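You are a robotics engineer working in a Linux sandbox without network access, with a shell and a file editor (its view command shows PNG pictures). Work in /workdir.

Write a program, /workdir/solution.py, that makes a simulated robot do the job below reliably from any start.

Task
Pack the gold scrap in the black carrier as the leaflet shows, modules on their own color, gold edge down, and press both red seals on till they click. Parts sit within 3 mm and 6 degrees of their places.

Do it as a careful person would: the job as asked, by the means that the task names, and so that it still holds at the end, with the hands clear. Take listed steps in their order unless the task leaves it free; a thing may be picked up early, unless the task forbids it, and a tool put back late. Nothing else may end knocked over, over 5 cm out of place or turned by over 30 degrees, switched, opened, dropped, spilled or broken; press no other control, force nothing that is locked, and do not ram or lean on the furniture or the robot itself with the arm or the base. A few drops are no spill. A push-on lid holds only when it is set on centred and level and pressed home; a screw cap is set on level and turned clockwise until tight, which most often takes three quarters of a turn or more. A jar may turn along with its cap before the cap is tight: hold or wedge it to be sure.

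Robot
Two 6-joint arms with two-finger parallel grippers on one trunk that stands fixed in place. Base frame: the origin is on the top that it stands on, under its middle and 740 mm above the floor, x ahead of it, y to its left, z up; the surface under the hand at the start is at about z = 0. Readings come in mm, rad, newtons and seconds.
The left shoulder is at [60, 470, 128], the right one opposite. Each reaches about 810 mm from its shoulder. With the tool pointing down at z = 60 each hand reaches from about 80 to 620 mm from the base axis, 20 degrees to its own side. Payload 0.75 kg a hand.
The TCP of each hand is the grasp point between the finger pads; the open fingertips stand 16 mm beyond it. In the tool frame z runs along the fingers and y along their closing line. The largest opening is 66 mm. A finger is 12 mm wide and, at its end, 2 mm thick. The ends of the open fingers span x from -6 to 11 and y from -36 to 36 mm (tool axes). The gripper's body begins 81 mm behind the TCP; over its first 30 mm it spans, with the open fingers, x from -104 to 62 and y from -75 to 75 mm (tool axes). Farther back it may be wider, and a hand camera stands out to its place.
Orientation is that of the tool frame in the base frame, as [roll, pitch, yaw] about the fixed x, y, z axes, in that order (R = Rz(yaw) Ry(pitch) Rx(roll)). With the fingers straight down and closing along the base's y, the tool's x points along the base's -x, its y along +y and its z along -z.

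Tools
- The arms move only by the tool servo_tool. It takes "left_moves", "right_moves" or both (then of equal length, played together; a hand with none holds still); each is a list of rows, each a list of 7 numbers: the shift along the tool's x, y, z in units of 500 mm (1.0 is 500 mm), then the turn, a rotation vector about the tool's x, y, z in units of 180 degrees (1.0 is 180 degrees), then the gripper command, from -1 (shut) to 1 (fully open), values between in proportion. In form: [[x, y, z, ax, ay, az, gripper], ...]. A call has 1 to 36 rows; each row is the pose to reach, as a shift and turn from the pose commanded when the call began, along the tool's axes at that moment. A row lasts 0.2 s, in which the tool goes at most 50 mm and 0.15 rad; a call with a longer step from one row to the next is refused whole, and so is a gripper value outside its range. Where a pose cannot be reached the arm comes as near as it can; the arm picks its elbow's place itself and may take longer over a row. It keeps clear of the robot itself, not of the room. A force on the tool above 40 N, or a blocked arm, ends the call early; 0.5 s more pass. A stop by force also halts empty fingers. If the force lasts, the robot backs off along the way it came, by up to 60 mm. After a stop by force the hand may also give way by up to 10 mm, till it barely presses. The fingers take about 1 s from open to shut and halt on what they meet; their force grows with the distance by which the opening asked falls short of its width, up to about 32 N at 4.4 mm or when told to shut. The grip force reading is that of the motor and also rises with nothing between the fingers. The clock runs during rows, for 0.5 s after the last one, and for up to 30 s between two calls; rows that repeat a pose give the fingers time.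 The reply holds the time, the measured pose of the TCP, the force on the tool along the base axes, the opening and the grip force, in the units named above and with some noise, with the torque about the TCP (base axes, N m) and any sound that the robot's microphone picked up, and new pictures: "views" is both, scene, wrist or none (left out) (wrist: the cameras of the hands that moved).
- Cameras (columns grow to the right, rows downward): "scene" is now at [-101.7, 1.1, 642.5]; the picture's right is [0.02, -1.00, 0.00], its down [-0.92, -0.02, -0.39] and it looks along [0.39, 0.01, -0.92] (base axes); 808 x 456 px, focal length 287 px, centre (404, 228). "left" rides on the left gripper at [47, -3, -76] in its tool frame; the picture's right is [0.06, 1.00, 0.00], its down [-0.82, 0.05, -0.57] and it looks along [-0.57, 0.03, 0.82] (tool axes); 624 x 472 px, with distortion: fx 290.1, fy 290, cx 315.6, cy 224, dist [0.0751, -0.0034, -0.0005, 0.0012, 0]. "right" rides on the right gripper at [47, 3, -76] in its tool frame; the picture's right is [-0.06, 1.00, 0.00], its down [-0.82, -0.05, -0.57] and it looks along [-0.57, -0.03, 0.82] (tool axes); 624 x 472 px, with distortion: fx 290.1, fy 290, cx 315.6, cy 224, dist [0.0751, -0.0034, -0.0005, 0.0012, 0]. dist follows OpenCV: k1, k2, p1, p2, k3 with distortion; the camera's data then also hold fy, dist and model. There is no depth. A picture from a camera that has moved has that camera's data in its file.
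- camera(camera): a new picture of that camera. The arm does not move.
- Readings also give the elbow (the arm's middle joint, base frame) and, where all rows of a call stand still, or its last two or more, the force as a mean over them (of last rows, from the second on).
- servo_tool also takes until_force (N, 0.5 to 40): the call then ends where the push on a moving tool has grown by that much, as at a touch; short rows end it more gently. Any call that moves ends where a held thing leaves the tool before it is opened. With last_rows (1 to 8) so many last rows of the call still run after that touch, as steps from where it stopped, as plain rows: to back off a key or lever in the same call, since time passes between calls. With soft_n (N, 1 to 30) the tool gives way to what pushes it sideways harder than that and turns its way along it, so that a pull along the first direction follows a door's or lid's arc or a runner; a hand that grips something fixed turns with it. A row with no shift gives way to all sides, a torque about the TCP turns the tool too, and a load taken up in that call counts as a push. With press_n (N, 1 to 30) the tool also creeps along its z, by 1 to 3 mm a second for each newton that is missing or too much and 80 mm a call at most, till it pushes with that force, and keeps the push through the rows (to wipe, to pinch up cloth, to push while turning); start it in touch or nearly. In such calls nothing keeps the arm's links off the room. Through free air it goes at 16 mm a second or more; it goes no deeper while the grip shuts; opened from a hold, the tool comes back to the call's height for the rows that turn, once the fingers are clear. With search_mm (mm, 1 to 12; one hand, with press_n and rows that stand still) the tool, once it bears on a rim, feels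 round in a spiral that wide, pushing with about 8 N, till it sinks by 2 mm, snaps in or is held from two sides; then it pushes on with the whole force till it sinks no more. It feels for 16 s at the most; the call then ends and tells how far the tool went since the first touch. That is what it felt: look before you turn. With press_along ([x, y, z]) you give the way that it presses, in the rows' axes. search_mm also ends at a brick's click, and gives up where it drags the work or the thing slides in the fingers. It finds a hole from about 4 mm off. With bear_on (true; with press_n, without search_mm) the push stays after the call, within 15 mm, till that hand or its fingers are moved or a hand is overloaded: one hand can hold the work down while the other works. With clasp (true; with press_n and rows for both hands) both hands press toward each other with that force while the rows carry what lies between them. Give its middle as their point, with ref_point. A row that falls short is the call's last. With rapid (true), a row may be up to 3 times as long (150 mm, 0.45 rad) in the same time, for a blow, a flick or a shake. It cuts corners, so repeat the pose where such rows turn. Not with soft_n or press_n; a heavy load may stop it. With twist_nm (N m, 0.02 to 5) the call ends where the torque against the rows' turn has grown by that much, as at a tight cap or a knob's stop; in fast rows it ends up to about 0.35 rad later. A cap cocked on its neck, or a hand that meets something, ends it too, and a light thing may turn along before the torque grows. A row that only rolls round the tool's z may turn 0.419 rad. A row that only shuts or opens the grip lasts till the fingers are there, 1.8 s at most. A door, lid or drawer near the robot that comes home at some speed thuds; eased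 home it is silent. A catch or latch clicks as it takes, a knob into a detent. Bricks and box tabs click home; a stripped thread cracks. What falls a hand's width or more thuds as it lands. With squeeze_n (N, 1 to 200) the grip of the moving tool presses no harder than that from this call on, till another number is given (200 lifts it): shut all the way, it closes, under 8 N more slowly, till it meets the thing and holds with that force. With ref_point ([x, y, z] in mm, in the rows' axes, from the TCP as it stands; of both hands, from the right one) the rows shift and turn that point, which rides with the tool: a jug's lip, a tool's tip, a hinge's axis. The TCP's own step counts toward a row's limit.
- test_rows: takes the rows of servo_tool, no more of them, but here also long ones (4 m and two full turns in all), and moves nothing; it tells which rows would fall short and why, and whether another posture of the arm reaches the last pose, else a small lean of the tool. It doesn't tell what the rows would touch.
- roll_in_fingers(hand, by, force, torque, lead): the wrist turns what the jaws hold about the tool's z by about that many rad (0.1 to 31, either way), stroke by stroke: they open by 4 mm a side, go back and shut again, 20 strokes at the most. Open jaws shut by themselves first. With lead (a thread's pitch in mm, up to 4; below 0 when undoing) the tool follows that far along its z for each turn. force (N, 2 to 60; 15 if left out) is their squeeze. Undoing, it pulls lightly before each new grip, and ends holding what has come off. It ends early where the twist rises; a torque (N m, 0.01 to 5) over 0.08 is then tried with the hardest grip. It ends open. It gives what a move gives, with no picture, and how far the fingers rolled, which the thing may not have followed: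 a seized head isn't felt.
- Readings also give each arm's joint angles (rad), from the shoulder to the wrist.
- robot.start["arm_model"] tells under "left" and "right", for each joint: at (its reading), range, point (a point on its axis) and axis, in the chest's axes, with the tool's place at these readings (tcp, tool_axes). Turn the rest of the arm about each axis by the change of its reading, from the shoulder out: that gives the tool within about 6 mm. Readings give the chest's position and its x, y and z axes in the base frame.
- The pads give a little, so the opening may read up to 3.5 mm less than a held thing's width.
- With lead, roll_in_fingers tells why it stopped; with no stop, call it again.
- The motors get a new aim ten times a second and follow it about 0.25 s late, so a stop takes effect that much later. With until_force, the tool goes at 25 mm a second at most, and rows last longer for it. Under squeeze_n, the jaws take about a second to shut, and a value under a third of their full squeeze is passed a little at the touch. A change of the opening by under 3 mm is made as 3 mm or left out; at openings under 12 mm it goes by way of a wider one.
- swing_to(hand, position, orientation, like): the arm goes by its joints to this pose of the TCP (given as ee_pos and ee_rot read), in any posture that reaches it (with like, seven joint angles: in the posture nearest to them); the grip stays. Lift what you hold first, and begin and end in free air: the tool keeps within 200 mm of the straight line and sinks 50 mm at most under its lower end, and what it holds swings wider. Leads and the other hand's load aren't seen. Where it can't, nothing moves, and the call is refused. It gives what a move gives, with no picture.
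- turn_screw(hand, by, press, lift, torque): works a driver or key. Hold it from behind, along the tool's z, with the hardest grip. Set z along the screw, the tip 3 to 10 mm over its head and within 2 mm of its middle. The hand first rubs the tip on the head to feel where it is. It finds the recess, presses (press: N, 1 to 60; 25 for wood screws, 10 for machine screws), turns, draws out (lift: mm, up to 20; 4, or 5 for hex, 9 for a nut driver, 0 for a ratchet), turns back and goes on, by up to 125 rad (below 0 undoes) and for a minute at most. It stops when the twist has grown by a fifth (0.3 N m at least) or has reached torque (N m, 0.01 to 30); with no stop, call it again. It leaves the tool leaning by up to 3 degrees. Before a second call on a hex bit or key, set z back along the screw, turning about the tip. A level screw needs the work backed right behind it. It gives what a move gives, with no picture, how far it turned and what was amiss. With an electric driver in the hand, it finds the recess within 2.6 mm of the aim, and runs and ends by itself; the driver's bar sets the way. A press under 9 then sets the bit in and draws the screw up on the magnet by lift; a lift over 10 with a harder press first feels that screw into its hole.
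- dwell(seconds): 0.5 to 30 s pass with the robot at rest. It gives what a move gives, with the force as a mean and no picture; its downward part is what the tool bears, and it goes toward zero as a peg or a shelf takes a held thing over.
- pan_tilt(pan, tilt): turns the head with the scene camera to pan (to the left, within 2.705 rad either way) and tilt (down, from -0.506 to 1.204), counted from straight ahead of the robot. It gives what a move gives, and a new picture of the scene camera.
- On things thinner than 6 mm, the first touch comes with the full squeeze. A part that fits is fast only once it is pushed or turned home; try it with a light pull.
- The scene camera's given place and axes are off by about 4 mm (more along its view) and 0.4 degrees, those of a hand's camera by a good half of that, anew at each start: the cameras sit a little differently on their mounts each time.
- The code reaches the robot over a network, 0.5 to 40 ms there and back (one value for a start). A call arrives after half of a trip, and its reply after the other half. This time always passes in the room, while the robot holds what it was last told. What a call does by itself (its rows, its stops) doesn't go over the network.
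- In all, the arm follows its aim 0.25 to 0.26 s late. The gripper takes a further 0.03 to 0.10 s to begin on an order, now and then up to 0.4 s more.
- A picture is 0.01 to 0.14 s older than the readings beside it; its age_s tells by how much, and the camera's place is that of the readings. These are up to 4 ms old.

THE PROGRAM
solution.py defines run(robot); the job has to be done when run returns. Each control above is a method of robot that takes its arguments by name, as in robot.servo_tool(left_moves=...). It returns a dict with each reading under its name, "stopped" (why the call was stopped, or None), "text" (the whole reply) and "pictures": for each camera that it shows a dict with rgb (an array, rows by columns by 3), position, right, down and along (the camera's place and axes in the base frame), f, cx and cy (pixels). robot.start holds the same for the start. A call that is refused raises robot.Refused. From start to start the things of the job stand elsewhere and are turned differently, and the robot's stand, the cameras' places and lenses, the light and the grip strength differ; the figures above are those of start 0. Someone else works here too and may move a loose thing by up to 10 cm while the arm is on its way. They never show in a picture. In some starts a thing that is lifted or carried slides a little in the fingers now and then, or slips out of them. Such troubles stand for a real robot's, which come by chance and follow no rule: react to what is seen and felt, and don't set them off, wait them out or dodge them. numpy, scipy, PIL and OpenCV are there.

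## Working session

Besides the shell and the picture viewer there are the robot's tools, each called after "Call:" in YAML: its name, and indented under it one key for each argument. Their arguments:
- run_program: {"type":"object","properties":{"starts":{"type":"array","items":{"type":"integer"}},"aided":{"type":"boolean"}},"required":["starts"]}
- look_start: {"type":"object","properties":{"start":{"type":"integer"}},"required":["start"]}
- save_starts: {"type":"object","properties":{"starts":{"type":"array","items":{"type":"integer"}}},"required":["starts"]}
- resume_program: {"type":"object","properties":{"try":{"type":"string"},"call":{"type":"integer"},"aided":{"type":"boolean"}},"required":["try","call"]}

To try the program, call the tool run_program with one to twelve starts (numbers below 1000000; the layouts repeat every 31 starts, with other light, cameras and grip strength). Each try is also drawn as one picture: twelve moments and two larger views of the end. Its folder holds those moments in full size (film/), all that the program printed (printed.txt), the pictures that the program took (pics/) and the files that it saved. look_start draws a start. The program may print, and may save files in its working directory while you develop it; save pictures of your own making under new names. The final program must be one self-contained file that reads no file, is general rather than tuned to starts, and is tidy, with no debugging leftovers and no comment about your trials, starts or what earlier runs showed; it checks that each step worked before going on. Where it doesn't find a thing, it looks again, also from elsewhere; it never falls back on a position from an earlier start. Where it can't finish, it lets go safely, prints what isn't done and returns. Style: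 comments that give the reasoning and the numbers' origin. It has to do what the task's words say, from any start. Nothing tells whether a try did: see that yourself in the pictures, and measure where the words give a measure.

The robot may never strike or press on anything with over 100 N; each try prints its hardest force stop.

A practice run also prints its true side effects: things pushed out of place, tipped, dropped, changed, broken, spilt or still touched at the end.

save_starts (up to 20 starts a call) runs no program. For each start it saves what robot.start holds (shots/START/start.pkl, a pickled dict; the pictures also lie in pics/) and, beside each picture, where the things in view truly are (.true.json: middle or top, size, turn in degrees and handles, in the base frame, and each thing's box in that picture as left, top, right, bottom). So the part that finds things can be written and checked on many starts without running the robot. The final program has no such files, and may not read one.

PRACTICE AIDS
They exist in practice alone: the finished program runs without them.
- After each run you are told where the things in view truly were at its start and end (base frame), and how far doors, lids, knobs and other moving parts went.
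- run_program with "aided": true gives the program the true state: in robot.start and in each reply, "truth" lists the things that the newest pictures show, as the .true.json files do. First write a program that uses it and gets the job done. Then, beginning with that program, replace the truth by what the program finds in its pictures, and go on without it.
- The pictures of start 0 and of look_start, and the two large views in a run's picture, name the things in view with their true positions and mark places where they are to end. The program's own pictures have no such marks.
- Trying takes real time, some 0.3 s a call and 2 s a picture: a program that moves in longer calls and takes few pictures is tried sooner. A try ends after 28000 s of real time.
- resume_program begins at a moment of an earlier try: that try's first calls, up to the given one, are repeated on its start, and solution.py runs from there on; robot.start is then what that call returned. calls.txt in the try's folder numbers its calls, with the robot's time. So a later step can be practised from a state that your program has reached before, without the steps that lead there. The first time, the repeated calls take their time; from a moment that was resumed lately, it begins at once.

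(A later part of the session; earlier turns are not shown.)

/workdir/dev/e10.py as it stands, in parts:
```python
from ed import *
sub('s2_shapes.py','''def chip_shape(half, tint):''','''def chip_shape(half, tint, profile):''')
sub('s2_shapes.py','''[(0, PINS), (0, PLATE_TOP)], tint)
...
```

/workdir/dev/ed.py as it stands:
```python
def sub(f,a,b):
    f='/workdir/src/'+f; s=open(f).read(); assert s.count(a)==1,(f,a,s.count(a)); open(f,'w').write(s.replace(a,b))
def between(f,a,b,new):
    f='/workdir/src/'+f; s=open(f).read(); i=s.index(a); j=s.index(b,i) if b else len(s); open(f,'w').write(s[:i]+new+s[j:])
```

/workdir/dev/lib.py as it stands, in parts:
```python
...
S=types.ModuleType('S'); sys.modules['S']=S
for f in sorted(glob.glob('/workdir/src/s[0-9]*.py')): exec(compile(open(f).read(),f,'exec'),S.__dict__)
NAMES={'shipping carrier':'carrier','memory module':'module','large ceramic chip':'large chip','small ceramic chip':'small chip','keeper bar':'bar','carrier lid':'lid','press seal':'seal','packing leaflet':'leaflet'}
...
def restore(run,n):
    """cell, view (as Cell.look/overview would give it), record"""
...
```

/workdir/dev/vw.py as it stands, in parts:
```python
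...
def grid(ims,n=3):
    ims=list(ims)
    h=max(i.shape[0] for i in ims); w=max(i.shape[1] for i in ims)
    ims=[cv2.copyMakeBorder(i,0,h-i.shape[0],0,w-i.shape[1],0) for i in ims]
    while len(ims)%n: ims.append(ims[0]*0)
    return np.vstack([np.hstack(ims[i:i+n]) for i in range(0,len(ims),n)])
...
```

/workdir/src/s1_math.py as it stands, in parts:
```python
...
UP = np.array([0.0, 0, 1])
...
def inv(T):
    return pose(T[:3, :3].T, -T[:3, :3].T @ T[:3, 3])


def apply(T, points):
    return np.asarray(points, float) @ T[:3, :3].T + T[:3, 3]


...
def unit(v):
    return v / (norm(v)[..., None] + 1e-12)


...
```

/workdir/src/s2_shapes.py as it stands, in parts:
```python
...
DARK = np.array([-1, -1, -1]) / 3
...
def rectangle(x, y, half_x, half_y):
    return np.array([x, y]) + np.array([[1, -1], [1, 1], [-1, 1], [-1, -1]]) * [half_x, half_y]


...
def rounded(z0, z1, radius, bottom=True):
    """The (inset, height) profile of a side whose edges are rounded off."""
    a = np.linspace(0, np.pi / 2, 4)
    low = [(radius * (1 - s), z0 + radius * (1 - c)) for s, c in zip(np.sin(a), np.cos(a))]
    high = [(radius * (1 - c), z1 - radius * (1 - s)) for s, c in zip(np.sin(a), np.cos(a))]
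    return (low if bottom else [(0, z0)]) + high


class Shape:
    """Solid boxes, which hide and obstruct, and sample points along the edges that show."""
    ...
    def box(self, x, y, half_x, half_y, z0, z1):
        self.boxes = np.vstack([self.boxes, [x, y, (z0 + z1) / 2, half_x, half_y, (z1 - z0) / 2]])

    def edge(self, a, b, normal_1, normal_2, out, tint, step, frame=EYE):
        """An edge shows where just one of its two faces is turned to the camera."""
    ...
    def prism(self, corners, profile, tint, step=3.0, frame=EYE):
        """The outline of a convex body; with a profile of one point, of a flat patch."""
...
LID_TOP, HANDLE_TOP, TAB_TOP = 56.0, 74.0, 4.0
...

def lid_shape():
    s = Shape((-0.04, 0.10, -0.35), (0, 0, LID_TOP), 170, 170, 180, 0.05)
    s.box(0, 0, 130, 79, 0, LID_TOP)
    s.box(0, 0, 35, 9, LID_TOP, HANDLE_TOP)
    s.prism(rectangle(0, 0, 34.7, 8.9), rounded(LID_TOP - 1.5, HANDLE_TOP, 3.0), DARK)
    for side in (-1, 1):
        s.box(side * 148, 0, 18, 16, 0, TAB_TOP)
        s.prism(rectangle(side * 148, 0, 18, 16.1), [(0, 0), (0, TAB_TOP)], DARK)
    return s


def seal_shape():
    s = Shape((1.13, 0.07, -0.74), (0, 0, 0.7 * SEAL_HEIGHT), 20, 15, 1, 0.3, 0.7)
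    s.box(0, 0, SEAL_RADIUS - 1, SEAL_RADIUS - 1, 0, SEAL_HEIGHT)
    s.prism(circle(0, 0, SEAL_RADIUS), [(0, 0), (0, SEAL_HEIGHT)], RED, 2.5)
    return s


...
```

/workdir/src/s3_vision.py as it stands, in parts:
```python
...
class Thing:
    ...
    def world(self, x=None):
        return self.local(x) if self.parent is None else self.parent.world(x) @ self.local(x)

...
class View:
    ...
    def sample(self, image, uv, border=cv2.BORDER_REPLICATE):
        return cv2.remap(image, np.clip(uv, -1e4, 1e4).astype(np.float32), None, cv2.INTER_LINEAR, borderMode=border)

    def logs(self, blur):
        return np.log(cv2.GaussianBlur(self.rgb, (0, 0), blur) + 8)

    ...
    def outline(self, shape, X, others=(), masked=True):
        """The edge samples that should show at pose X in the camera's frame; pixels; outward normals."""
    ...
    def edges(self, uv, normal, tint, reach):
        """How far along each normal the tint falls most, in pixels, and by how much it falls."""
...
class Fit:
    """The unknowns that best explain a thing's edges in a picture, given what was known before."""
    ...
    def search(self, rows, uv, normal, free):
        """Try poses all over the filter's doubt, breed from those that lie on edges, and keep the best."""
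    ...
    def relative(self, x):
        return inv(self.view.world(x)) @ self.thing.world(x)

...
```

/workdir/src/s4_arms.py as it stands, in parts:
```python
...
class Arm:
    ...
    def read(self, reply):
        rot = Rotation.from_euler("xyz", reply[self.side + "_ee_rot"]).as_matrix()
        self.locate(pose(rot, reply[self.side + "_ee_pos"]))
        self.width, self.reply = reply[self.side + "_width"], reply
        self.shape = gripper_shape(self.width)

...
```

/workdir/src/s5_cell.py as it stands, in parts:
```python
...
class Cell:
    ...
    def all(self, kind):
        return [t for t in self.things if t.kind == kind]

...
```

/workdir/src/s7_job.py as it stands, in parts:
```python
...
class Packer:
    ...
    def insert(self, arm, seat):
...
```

View /workdir/v/a.png

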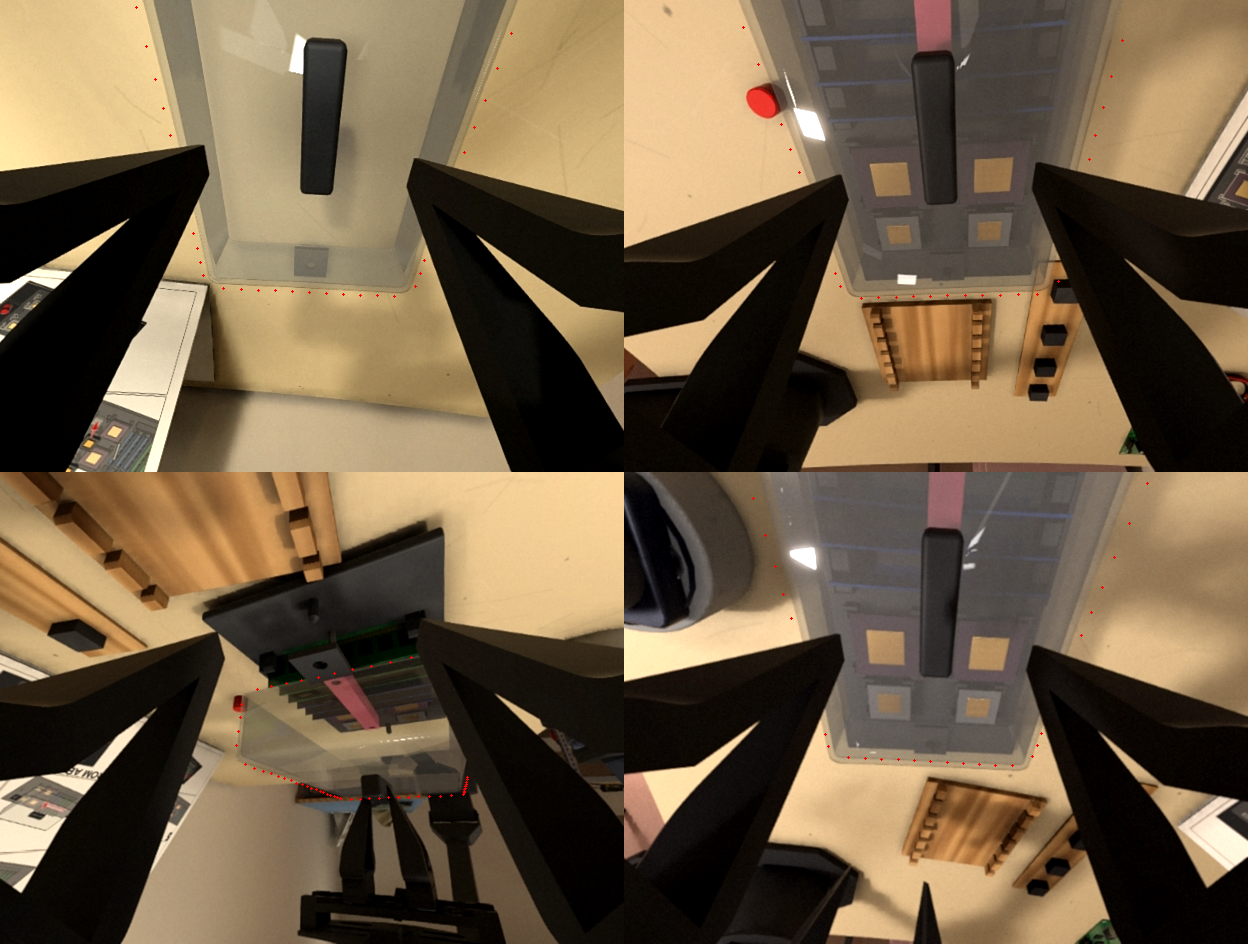

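```bash
cd /workdir/dev && cat > t22.py <<'E'
from lib import *
import re
from scipy.optimize import least_squares
data=[]
for s in (0,4,7,8,13,21):
    run=f'017_start{s}'; L=open(f'/workdir/runs/{run}/log.txt').read().split('\n'); n=None; on=False; k=0
    for l in L:
        m=re.search(r'look (\d+)',l)
        if m: n=int(m.group(1))
        if 'PACK lid' in l: on=True
        if 'PACK seal' in l: on=False
        if on and re.search(r'ok +lid0',l) and k<9: data.append((run,n)); k+=1
print(len(data))
out=[]
for run,n in data:
    c,v,d=restore(run,n); t=c.all('lid')[0]
    f=S.Fit(c.kalman,v,t,c.things)
    if f.share<0.8: continue
    X=f.relative(f.x); sh=S.Shape(); sh.prism(S.rectangle(0,0,129,75.5),[(0,0),(0,55.5)],np.array([-0.8,-0.3,0.5]),6)
    rows,uv,nn=v.outline(sh,X,[(S.inv(v.world())@h.world(),h.shape.boxes) for h in v.hands])
    off,fall=v.edges(uv,nn,rows[:,15:18],7)
    lg=v.logs(1.0); e=uv+off[:,None]*nn
    dl=(v.sample(lg,(e-2.5*nn)[None])-v.sample(lg,(e+2.5*nn)[None]))[0]
    z=S.apply(X,rows[:,:3])[:,2]
    for ln in set(rows[:,18]):
        for top in (0,1):
            i=(rows[:,18]==ln)&((rows[:,2]>55) if top else rows[:,2]<1)&(fall>0.05)
            if i.sum()>3: print(run[4:],n,d['side'][0],'held' if t.parent in c.arms else 'free','line',int(ln),'top' if top else 'bot',i.sum(),'mm %.1f'%np.median(off[i]*z[i]/290),'sd %.1f'%np.std(off[i]),np.median(dl[i],0).round(2)) if n%3==0 else None; out+=[(ln%2,top,np.median(off[i]*z[i]/290),*np.median(dl[i],0))] if i.sum()>3 else []
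out=np.array(out)
for a in (0,1):
    for b in (0,1):
        o=out[(out[:,0]==a)&(out[:,1]==b)]
        if len(o): print(a,b,len(o),np.median(o[:,2:],0),np.percentile(o[:,2],[10,90]))
E
python3 t22.py | tail -32
```

```text
start0 138 l free line 1 top 23 mm -3.2 sd 3.9 [-0.2  -0.17 -0.12]
start0 138 l free line 3 top 20 mm -3.4 sd 2.1 [-0.23 -0.21 -0.16]
start0 141 l held line 0 top 11 mm -1.5 sd 0.3 [-0.19 -0.17 -0.14]
start0 141 l held line 1 top 12 mm 0.4 sd 0.2 [-0.21 -0.2  -0.18]
start0 141 l held line 3 top 10 mm -0.2 sd 0.4 [-0.13 -0.1  -0.06]
start0 147 l held line 0 top 11 mm 0.2 sd 0.3 [-0.17 -0.15 -0.11]
start0 147 l held line 1 top 12 mm -0.0 sd 1.1 [-0.2  -0.19 -0.17]
start0 147 l held line 3 top 10 mm -0.3 sd 0.8 [-0.17 -0.14 -0.11]
start4 177 l held line 1 top 10 mm 0.1 sd 0.2 [-0.23 -0.21 -0.18]
start4 177 l held line 3 top 9 mm -0.3 sd 0.2 [-0.11 -0.08 -0.05]
start4 183 l held line 0 top 11 mm -2.9 sd 1.1 [-0.11 -0.03  0.08]
start4 183 l held line 1 top 10 mm 0.3 sd 0.2 [-0.13 -0.11 -0.06]
start4 183 l held line 3 top 9 mm -0.3 sd 0.1 [-0.13 -0.11 -0.06]
start7 177 l free line 0 top 25 mm -1.9 sd 0.2 [-0.14 -0.11 -0.07]
start7 177 l free line 1 top 20 mm 0.3 sd 4.1 [-0.16 -0.13 -0.09]
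start7 177 l free line 3 top 19 mm 0.3 sd 3.8 [-0.16 -0.14 -0.11]
start7 180 l held line 0 top 11 mm -1.9 sd 3.1 [-0.14 -0.08  0.04]
start7 180 l held line 1 top 9 mm -0.0 sd 0.4 [-0.15 -0.13 -0.07]
start7 180 l held line 3 top 6 mm -0.9 sd 0.3 [-0.23 -0.22 -0.2 ]
start8 159 l held line 0 top 7 mm -2.4 sd 0.4 [-0.09 -0.06 -0.01]
start8 159 l held line 1 top 10 mm -0.4 sd 0.2 [-0.21 -0.18 -0.16]
start8 159 l held line 3 top 9 mm -0.1 sd 0.2 [-0.17 -0.16 -0.14]
start8 165 l held line 0 top 12 mm -3.3 sd 0.2 [-0.14 -0.11 -0.07]
start8 165 l held line 1 top 10 mm -0.5 sd 0.1 [-0.21 -0.19 -0.16]
start8 165 l held line 3 top 7 mm 0.2 sd 0.3 [-0.16 -0.15 -0.14]
start13 162 l held line 0 top 11 mm -1.9 sd 0.3 [-0.07 -0.04  0.01]
start13 162 l held line 1 top 9 mm -0.4 sd 1.4 [-0.21 -0.19 -0.16]
start13 162 l held line 3 top 10 mm -0.4 sd 0.6 [-0.19 -0.17 -0.15]
start21 147 l held line 0 top 9 mm -3.0 sd 4.4 [-0.14 -0.12 -0.09]
start21 147 l held line 1 top 11 mm 0.0 sd 0.3 [-0.1  -0.08 -0.02]
0 1 30 [-2.38 -0.13 -0.09 -0.04] [-3.25 -1.49]
1 1 60 [-0.07 -0.18 -0.16 -0.13] [-0.95  0.46]
```

```bash
cd /workdir/dev && cat t1b.py; cat > e11.py <<'E'
from ed import *
between('s2_shapes.py','def lid_shape','def seal_shape','''def lid_shape():
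    """Only the handle and the clear shell's top edges: the rest does not show against the black carrier."""
    s = Shape((-0.04, 0.10, -0.35), (0, 0, LID_TOP), 170, 170, 180, 0.05, 0.2)
    s.box(0, 0, 130, 76, 0, LID_TOP)
    s.box(0, 0, 35, 9, LID_TOP, HANDLE_TOP)
    s.prism(rectangle(0, 0, 34.7, 8.9), rounded(LID_TOP - 1.5, HANDLE_TOP, 3.0), DARK)
    corners = np.c_[rectangle(0, 0, 126.7, 75.4), np.full(4, LID_TOP - 0.3)]
    for a, b in zip(corners, np.roll(corners, 1, 0)):
        side = unit((a + b) * (1, 1, 0))
        s.edge(0.95 * a + 0.05 * b, 0.05 * a + 0.95 * b, side, UP, side + UP, DARK, 12)
        s.lines += 1
    for side in (-1, 1):
        s.box(side * 148, 0, 18, 16, 0, TAB_TOP)
    return s


''')
E
cp -r ../src ../src_017; python3 e11.py; ls ../shots | wc -l
```

```text
"""Cell.detect on the start pictures (arms not parked, so some things are hidden)"""
from lib import *
class Fake: pass
for s in map(int,sys.argv[1:]):
    d,truth=shot(s); r=Fake(); r.start=d; c=S.Cell(r); p=d['pictures']['scene']; C=campose(p)
    v=S.View(p,lambda x=None:C@S.nudged(S.EYE,(c.kalman.x if x is None else x)[c.head_error]),c.head_error); line=f'{s}'; t0=time.time()
    for kind in ("carrier", "leaflet", "rack", "lid", "bar", "seal", "seal","large chip","large chip"):
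        th=S.Thing(c.kalman,kind,S.EYE)
        if not c.detect(v,th,S.TABLE_MIDDLE,720,.45): line+=f' {kind}:-'; continue
        tr=[o['centre'] for o in truth if NAMES.get(o['name'],'?') in kind]
        if kind=='rack': tr=[np.mean([o['centre'] for o in truth if 'module' in o['name']],0)]
        e=min([np.hypot(*(S.apply(th.world(),[96.5*(kind=='leaflet'),0,0])[:2]-o[:2])) for o in tr]+[999])
        if e>7: line+=f' {kind}:e{e:.0f}'
    print(line,f'{time.time()-t0:.0f}s',end='; ',flush=True)
31
```

```bash
cd /workdir/dev && (python3 t1b.py $(seq 0 15) > /tmp/a.txt 2>&1 &  python3 t1b.py $(seq 16 30) > /tmp/b.txt 2>&1; wait); cat /tmp/a.txt /tmp/b.txt
```

```text
0 carrier:e9 leaflet:e12 rack:e11 lid:e9 bar:e10 seal:e9 seal:e10 large chip:e11 large chip:e7 9s; 1 5s; 2 leaflet:- lid:e519 9s; 3 leaflet:e196 seal:- large chip:e8 6s; 4 6s; 5 4s; 6 leaflet:e9 seal:- 6s; 7 large chip:e9 large chip:e8 5s; 8 leaflet:e7 rack:e10 lid:e8 bar:e9 seal:e9 seal:e12 large chip:e11 large chip:e11 6s; 9 5s; 10 leaflet:e9 lid:e8 6s; 11 leaflet:e999 5s; 12 8s; 13 leaflet:e999 5s; 14 5s; 15 leaflet:e9 large chip:e7 5s; 16 leaflet:e8 9s; 17 leaflet:e10 6s; 18 leaflet:- 6s; 19 4s; 20 5s; 21 lid:e409 seal:- seal:- large chip:e8 7s; 22 rack:e7 lid:e999 seal:e7 seal:e7 large chip:e8 large chip:e9 5s; 23 leaflet:e999 4s; 24 4s; 25 leaflet:e999 4s; 26 seal:e7 5s; 27 leaflet:e311 seal:- large chip:e14 6s; 28 5s; 29 5s; 30 leaflet:e999 4s; 
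```

```bash
cd /workdir/dev && sed 's#/workdir/src/#/workdir/src_017/#' lib.py > lib_old.py && sed 's/from lib /from lib_old /' t1b.py > t1c.py && python3 t1c.py 2 21 22 27 3 18; python3 - <<'E'
import cv2,sys
sys.path.insert(0,'/workdir/dev')
from vw import *
cv2.imwrite('/workdir/v/a.png',grid([cv2.imread(f'/workdir/shots/{s}/pics/000_scene.png')[60:400,100:720] for s in (2,21,22,27)],2))
E
```

```text
2 leaflet:- 9s; 21 lid:e7 seal:e8 large chip:e7 large chip:e8 7s; 22 rack:e7 seal:e7 seal:e7 large chip:e8 large chip:e9 6s; 27 leaflet:e311 seal:- large chip:e14 6s; 3 leaflet:e196 seal:- large chip:e8 5s; 18 leaflet:- 5s; 
```

View /workdir/v/a.png

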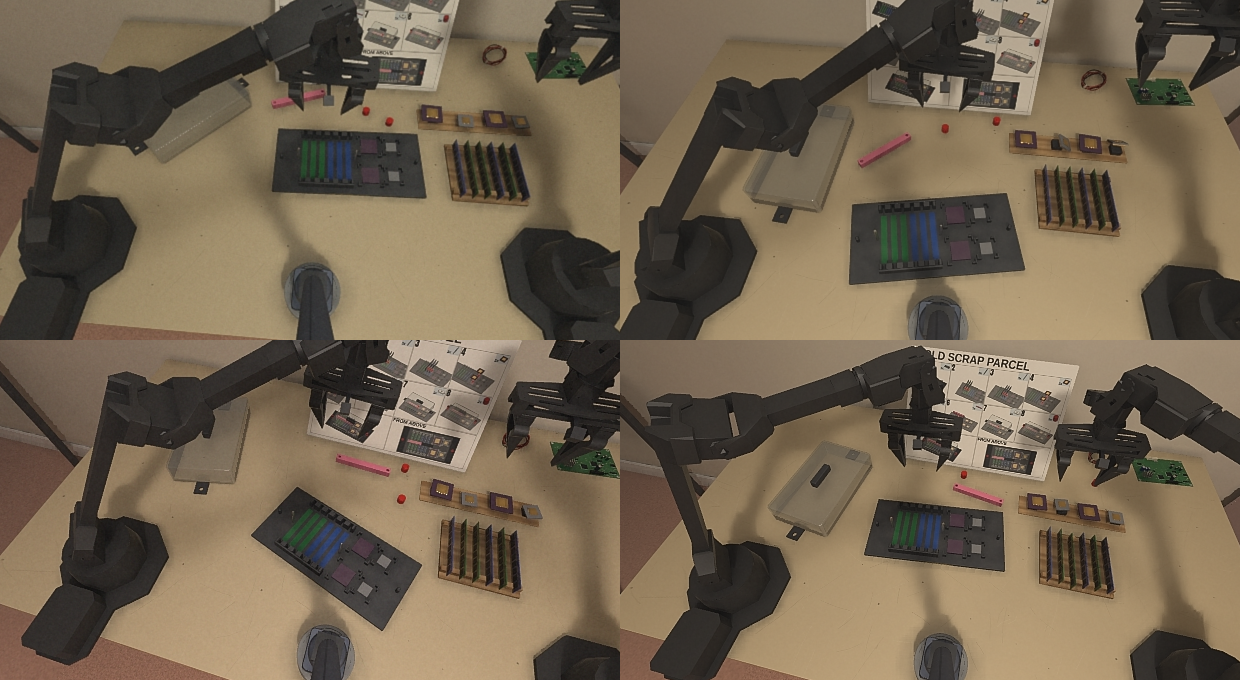

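```bash
cd /workdir/dev && cat > t23.py <<'E'
import re,glob,collections,numpy as np
D=collections.defaultdict(list)
for f in glob.glob('/workdir/runs/017_*/log.txt'):
    if 'start7' in f: continue
    kind=None; cur={}
    for l in open(f):
        m=re.search(r'PACK (\D+)\d',l)
        if m: kind=m.group(1)
        if 'carrier is not' in l: break
        m=re.search(r'^ *([\d.]+) #\d+ +(ok|FAIL) +carrier0 (.*?) \[',l)
        if m and kind:
            fs=[(int(a),int(b)) for a,b in re.findall(r'(\d+)/(\d+)e',m.group(3))]
            if fs[0][1]>=12: cur.setdefault((kind,m.group(1)),[]).append(max(a/(b+3) for a,b in fs))
    for (k,t),v in cur.items(): D[k].append(max(v))
for k,v in D.items(): print(k,len(v),np.sort(v)[:6].round(2),np.median(v).round(2))
E
python3 t23.py; cat t3.py | head -40; python3 - <<'E'
import pickle,sys
sys.path.insert(0,'/workdir/dev')
from lib import *
c,v,d=restore('017_start21',20); print(d['truth'][:1] if isinstance(d['truth'],list) else d['truth']['things'][:2])
E
```

```text
green module 142 [0.87 0.88 0.89 0.89 0.9  0.9 ] 0.97
blue module 122 [0.65 0.72 0.73 0.75 0.8  0.81] 0.93
large chip 95 [0.74 0.76 0.77 0.77 0.77 0.78] 0.95
small chip 85 [0.84 0.87 0.88 0.88 0.88 0.88] 0.93
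bar 25 [0.92 0.92 0.93 0.93 0.94 0.94] 0.95
lid 77 [0.68 0.69 0.7  0.71 0.73 0.76] 0.93
seal 34 [0.17 0.71 0.76 0.76 0.76 0.8 ] 0.85
"""planner on all layouts, from the truth"""
from lib import *
class Fake: pass
def cell_of(s):
    d,truth=shot(s); r=Fake(); r.start=d; c=S.Cell(r)
    mods=sorted([o for o in truth if 'module' in o['name']],key=lambda o:o['centre'][1])
    for i,o in enumerate(mods): c.things.append(S.Thing(c.kalman,S.MODULES['BGBGGB'[i]=='B'],S.shift(*o['centre'][:2],8)))
    c.fixtures.append((S.shift(*np.mean([o['centre'][:2] for o in mods],0)),S.SHAPES['rack'].boxes))
    for o in truth:
        k=NAMES.get(o['name'])
        if k in (None,'module'): continue
        T=S.shift(*o['centre'][:2],16 if 'chip' in k else 0)@S.turn(2,o['yaw']*S.DEG)
        if k=='leaflet': T=T@S.turn(2,np.pi/2)@S.shift(-96.5)
        if k=='carrier' and 0: pass
        c.things.append(S.Thing(c.kalman,k,T))
        if 'chip' in k: c.fixtures.append((S.shift(*T[:2,3]),np.array([[0,0,2,40,45,2],[0,0,8,11,11,7.5]])))
    c.carrier=c.all('carrier')[0]
    return c
def seats(k):
    if k in S.MODULES: return [S.shift(x,0,8)@S.turn(2,np.pi/2) for x in S.SLOT_X.reshape(2,3)[S.MODULES.index(k)]]
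    if k in S.PAD_X: return [S.shift(S.PAD_X[k],s*38,13.45) for s in (-1,1)]
    return {'bar':[S.shift(-50,0,38)],'lid':[S.shift(z=8)],'seal':[S.shift(s*152,0,12) for s in (-1,1)]}[k]
def lean(g): return np.degrees(np.arctan2(g.T[2,0],-g.T[2,2]))
if __name__=='__main__':
  for s in map(int,sys.argv[1:]):
    c=cell_of(s); line=f'{s:2d}'; t0=time.time()
    for k in (*S.MODULES,'large chip','small chip','bar','lid','seal'):
        line+=' |'
        for th,seat in zip(c.all(k),seats(k)):
            P=S.Planner(c,th); goals=S.turned_copies(k,c.carrier.world()@seat)
            d=P.direct(th.world(),goals); txt=f'{d[1].side[0]}{d[0]:.0f}/{lean(d[2]):.0f}' if d else '-'
            if not d or d[0]>6:
                h=P.handover(th.world(),goals) if k in S.MODULES else P.relay(th.world(),goals)
                txt+=(f'H{h[0]:.0f}' if h else 'H!!')
            line+=' '+txt
            th.put(seat,S.FIXED,c.carrier)
    print(line,f'{time.time()-t0:.0f}s',flush=True)
[{'name': 'shipping carrier', 'centre': [173.0, 23.0, 26.0], 'size': [336.0, 168.0, 52.0], 'yaw': -79.0, 'tilt': 0, 'foot_top_z': [0.0, 52.0]}]
```

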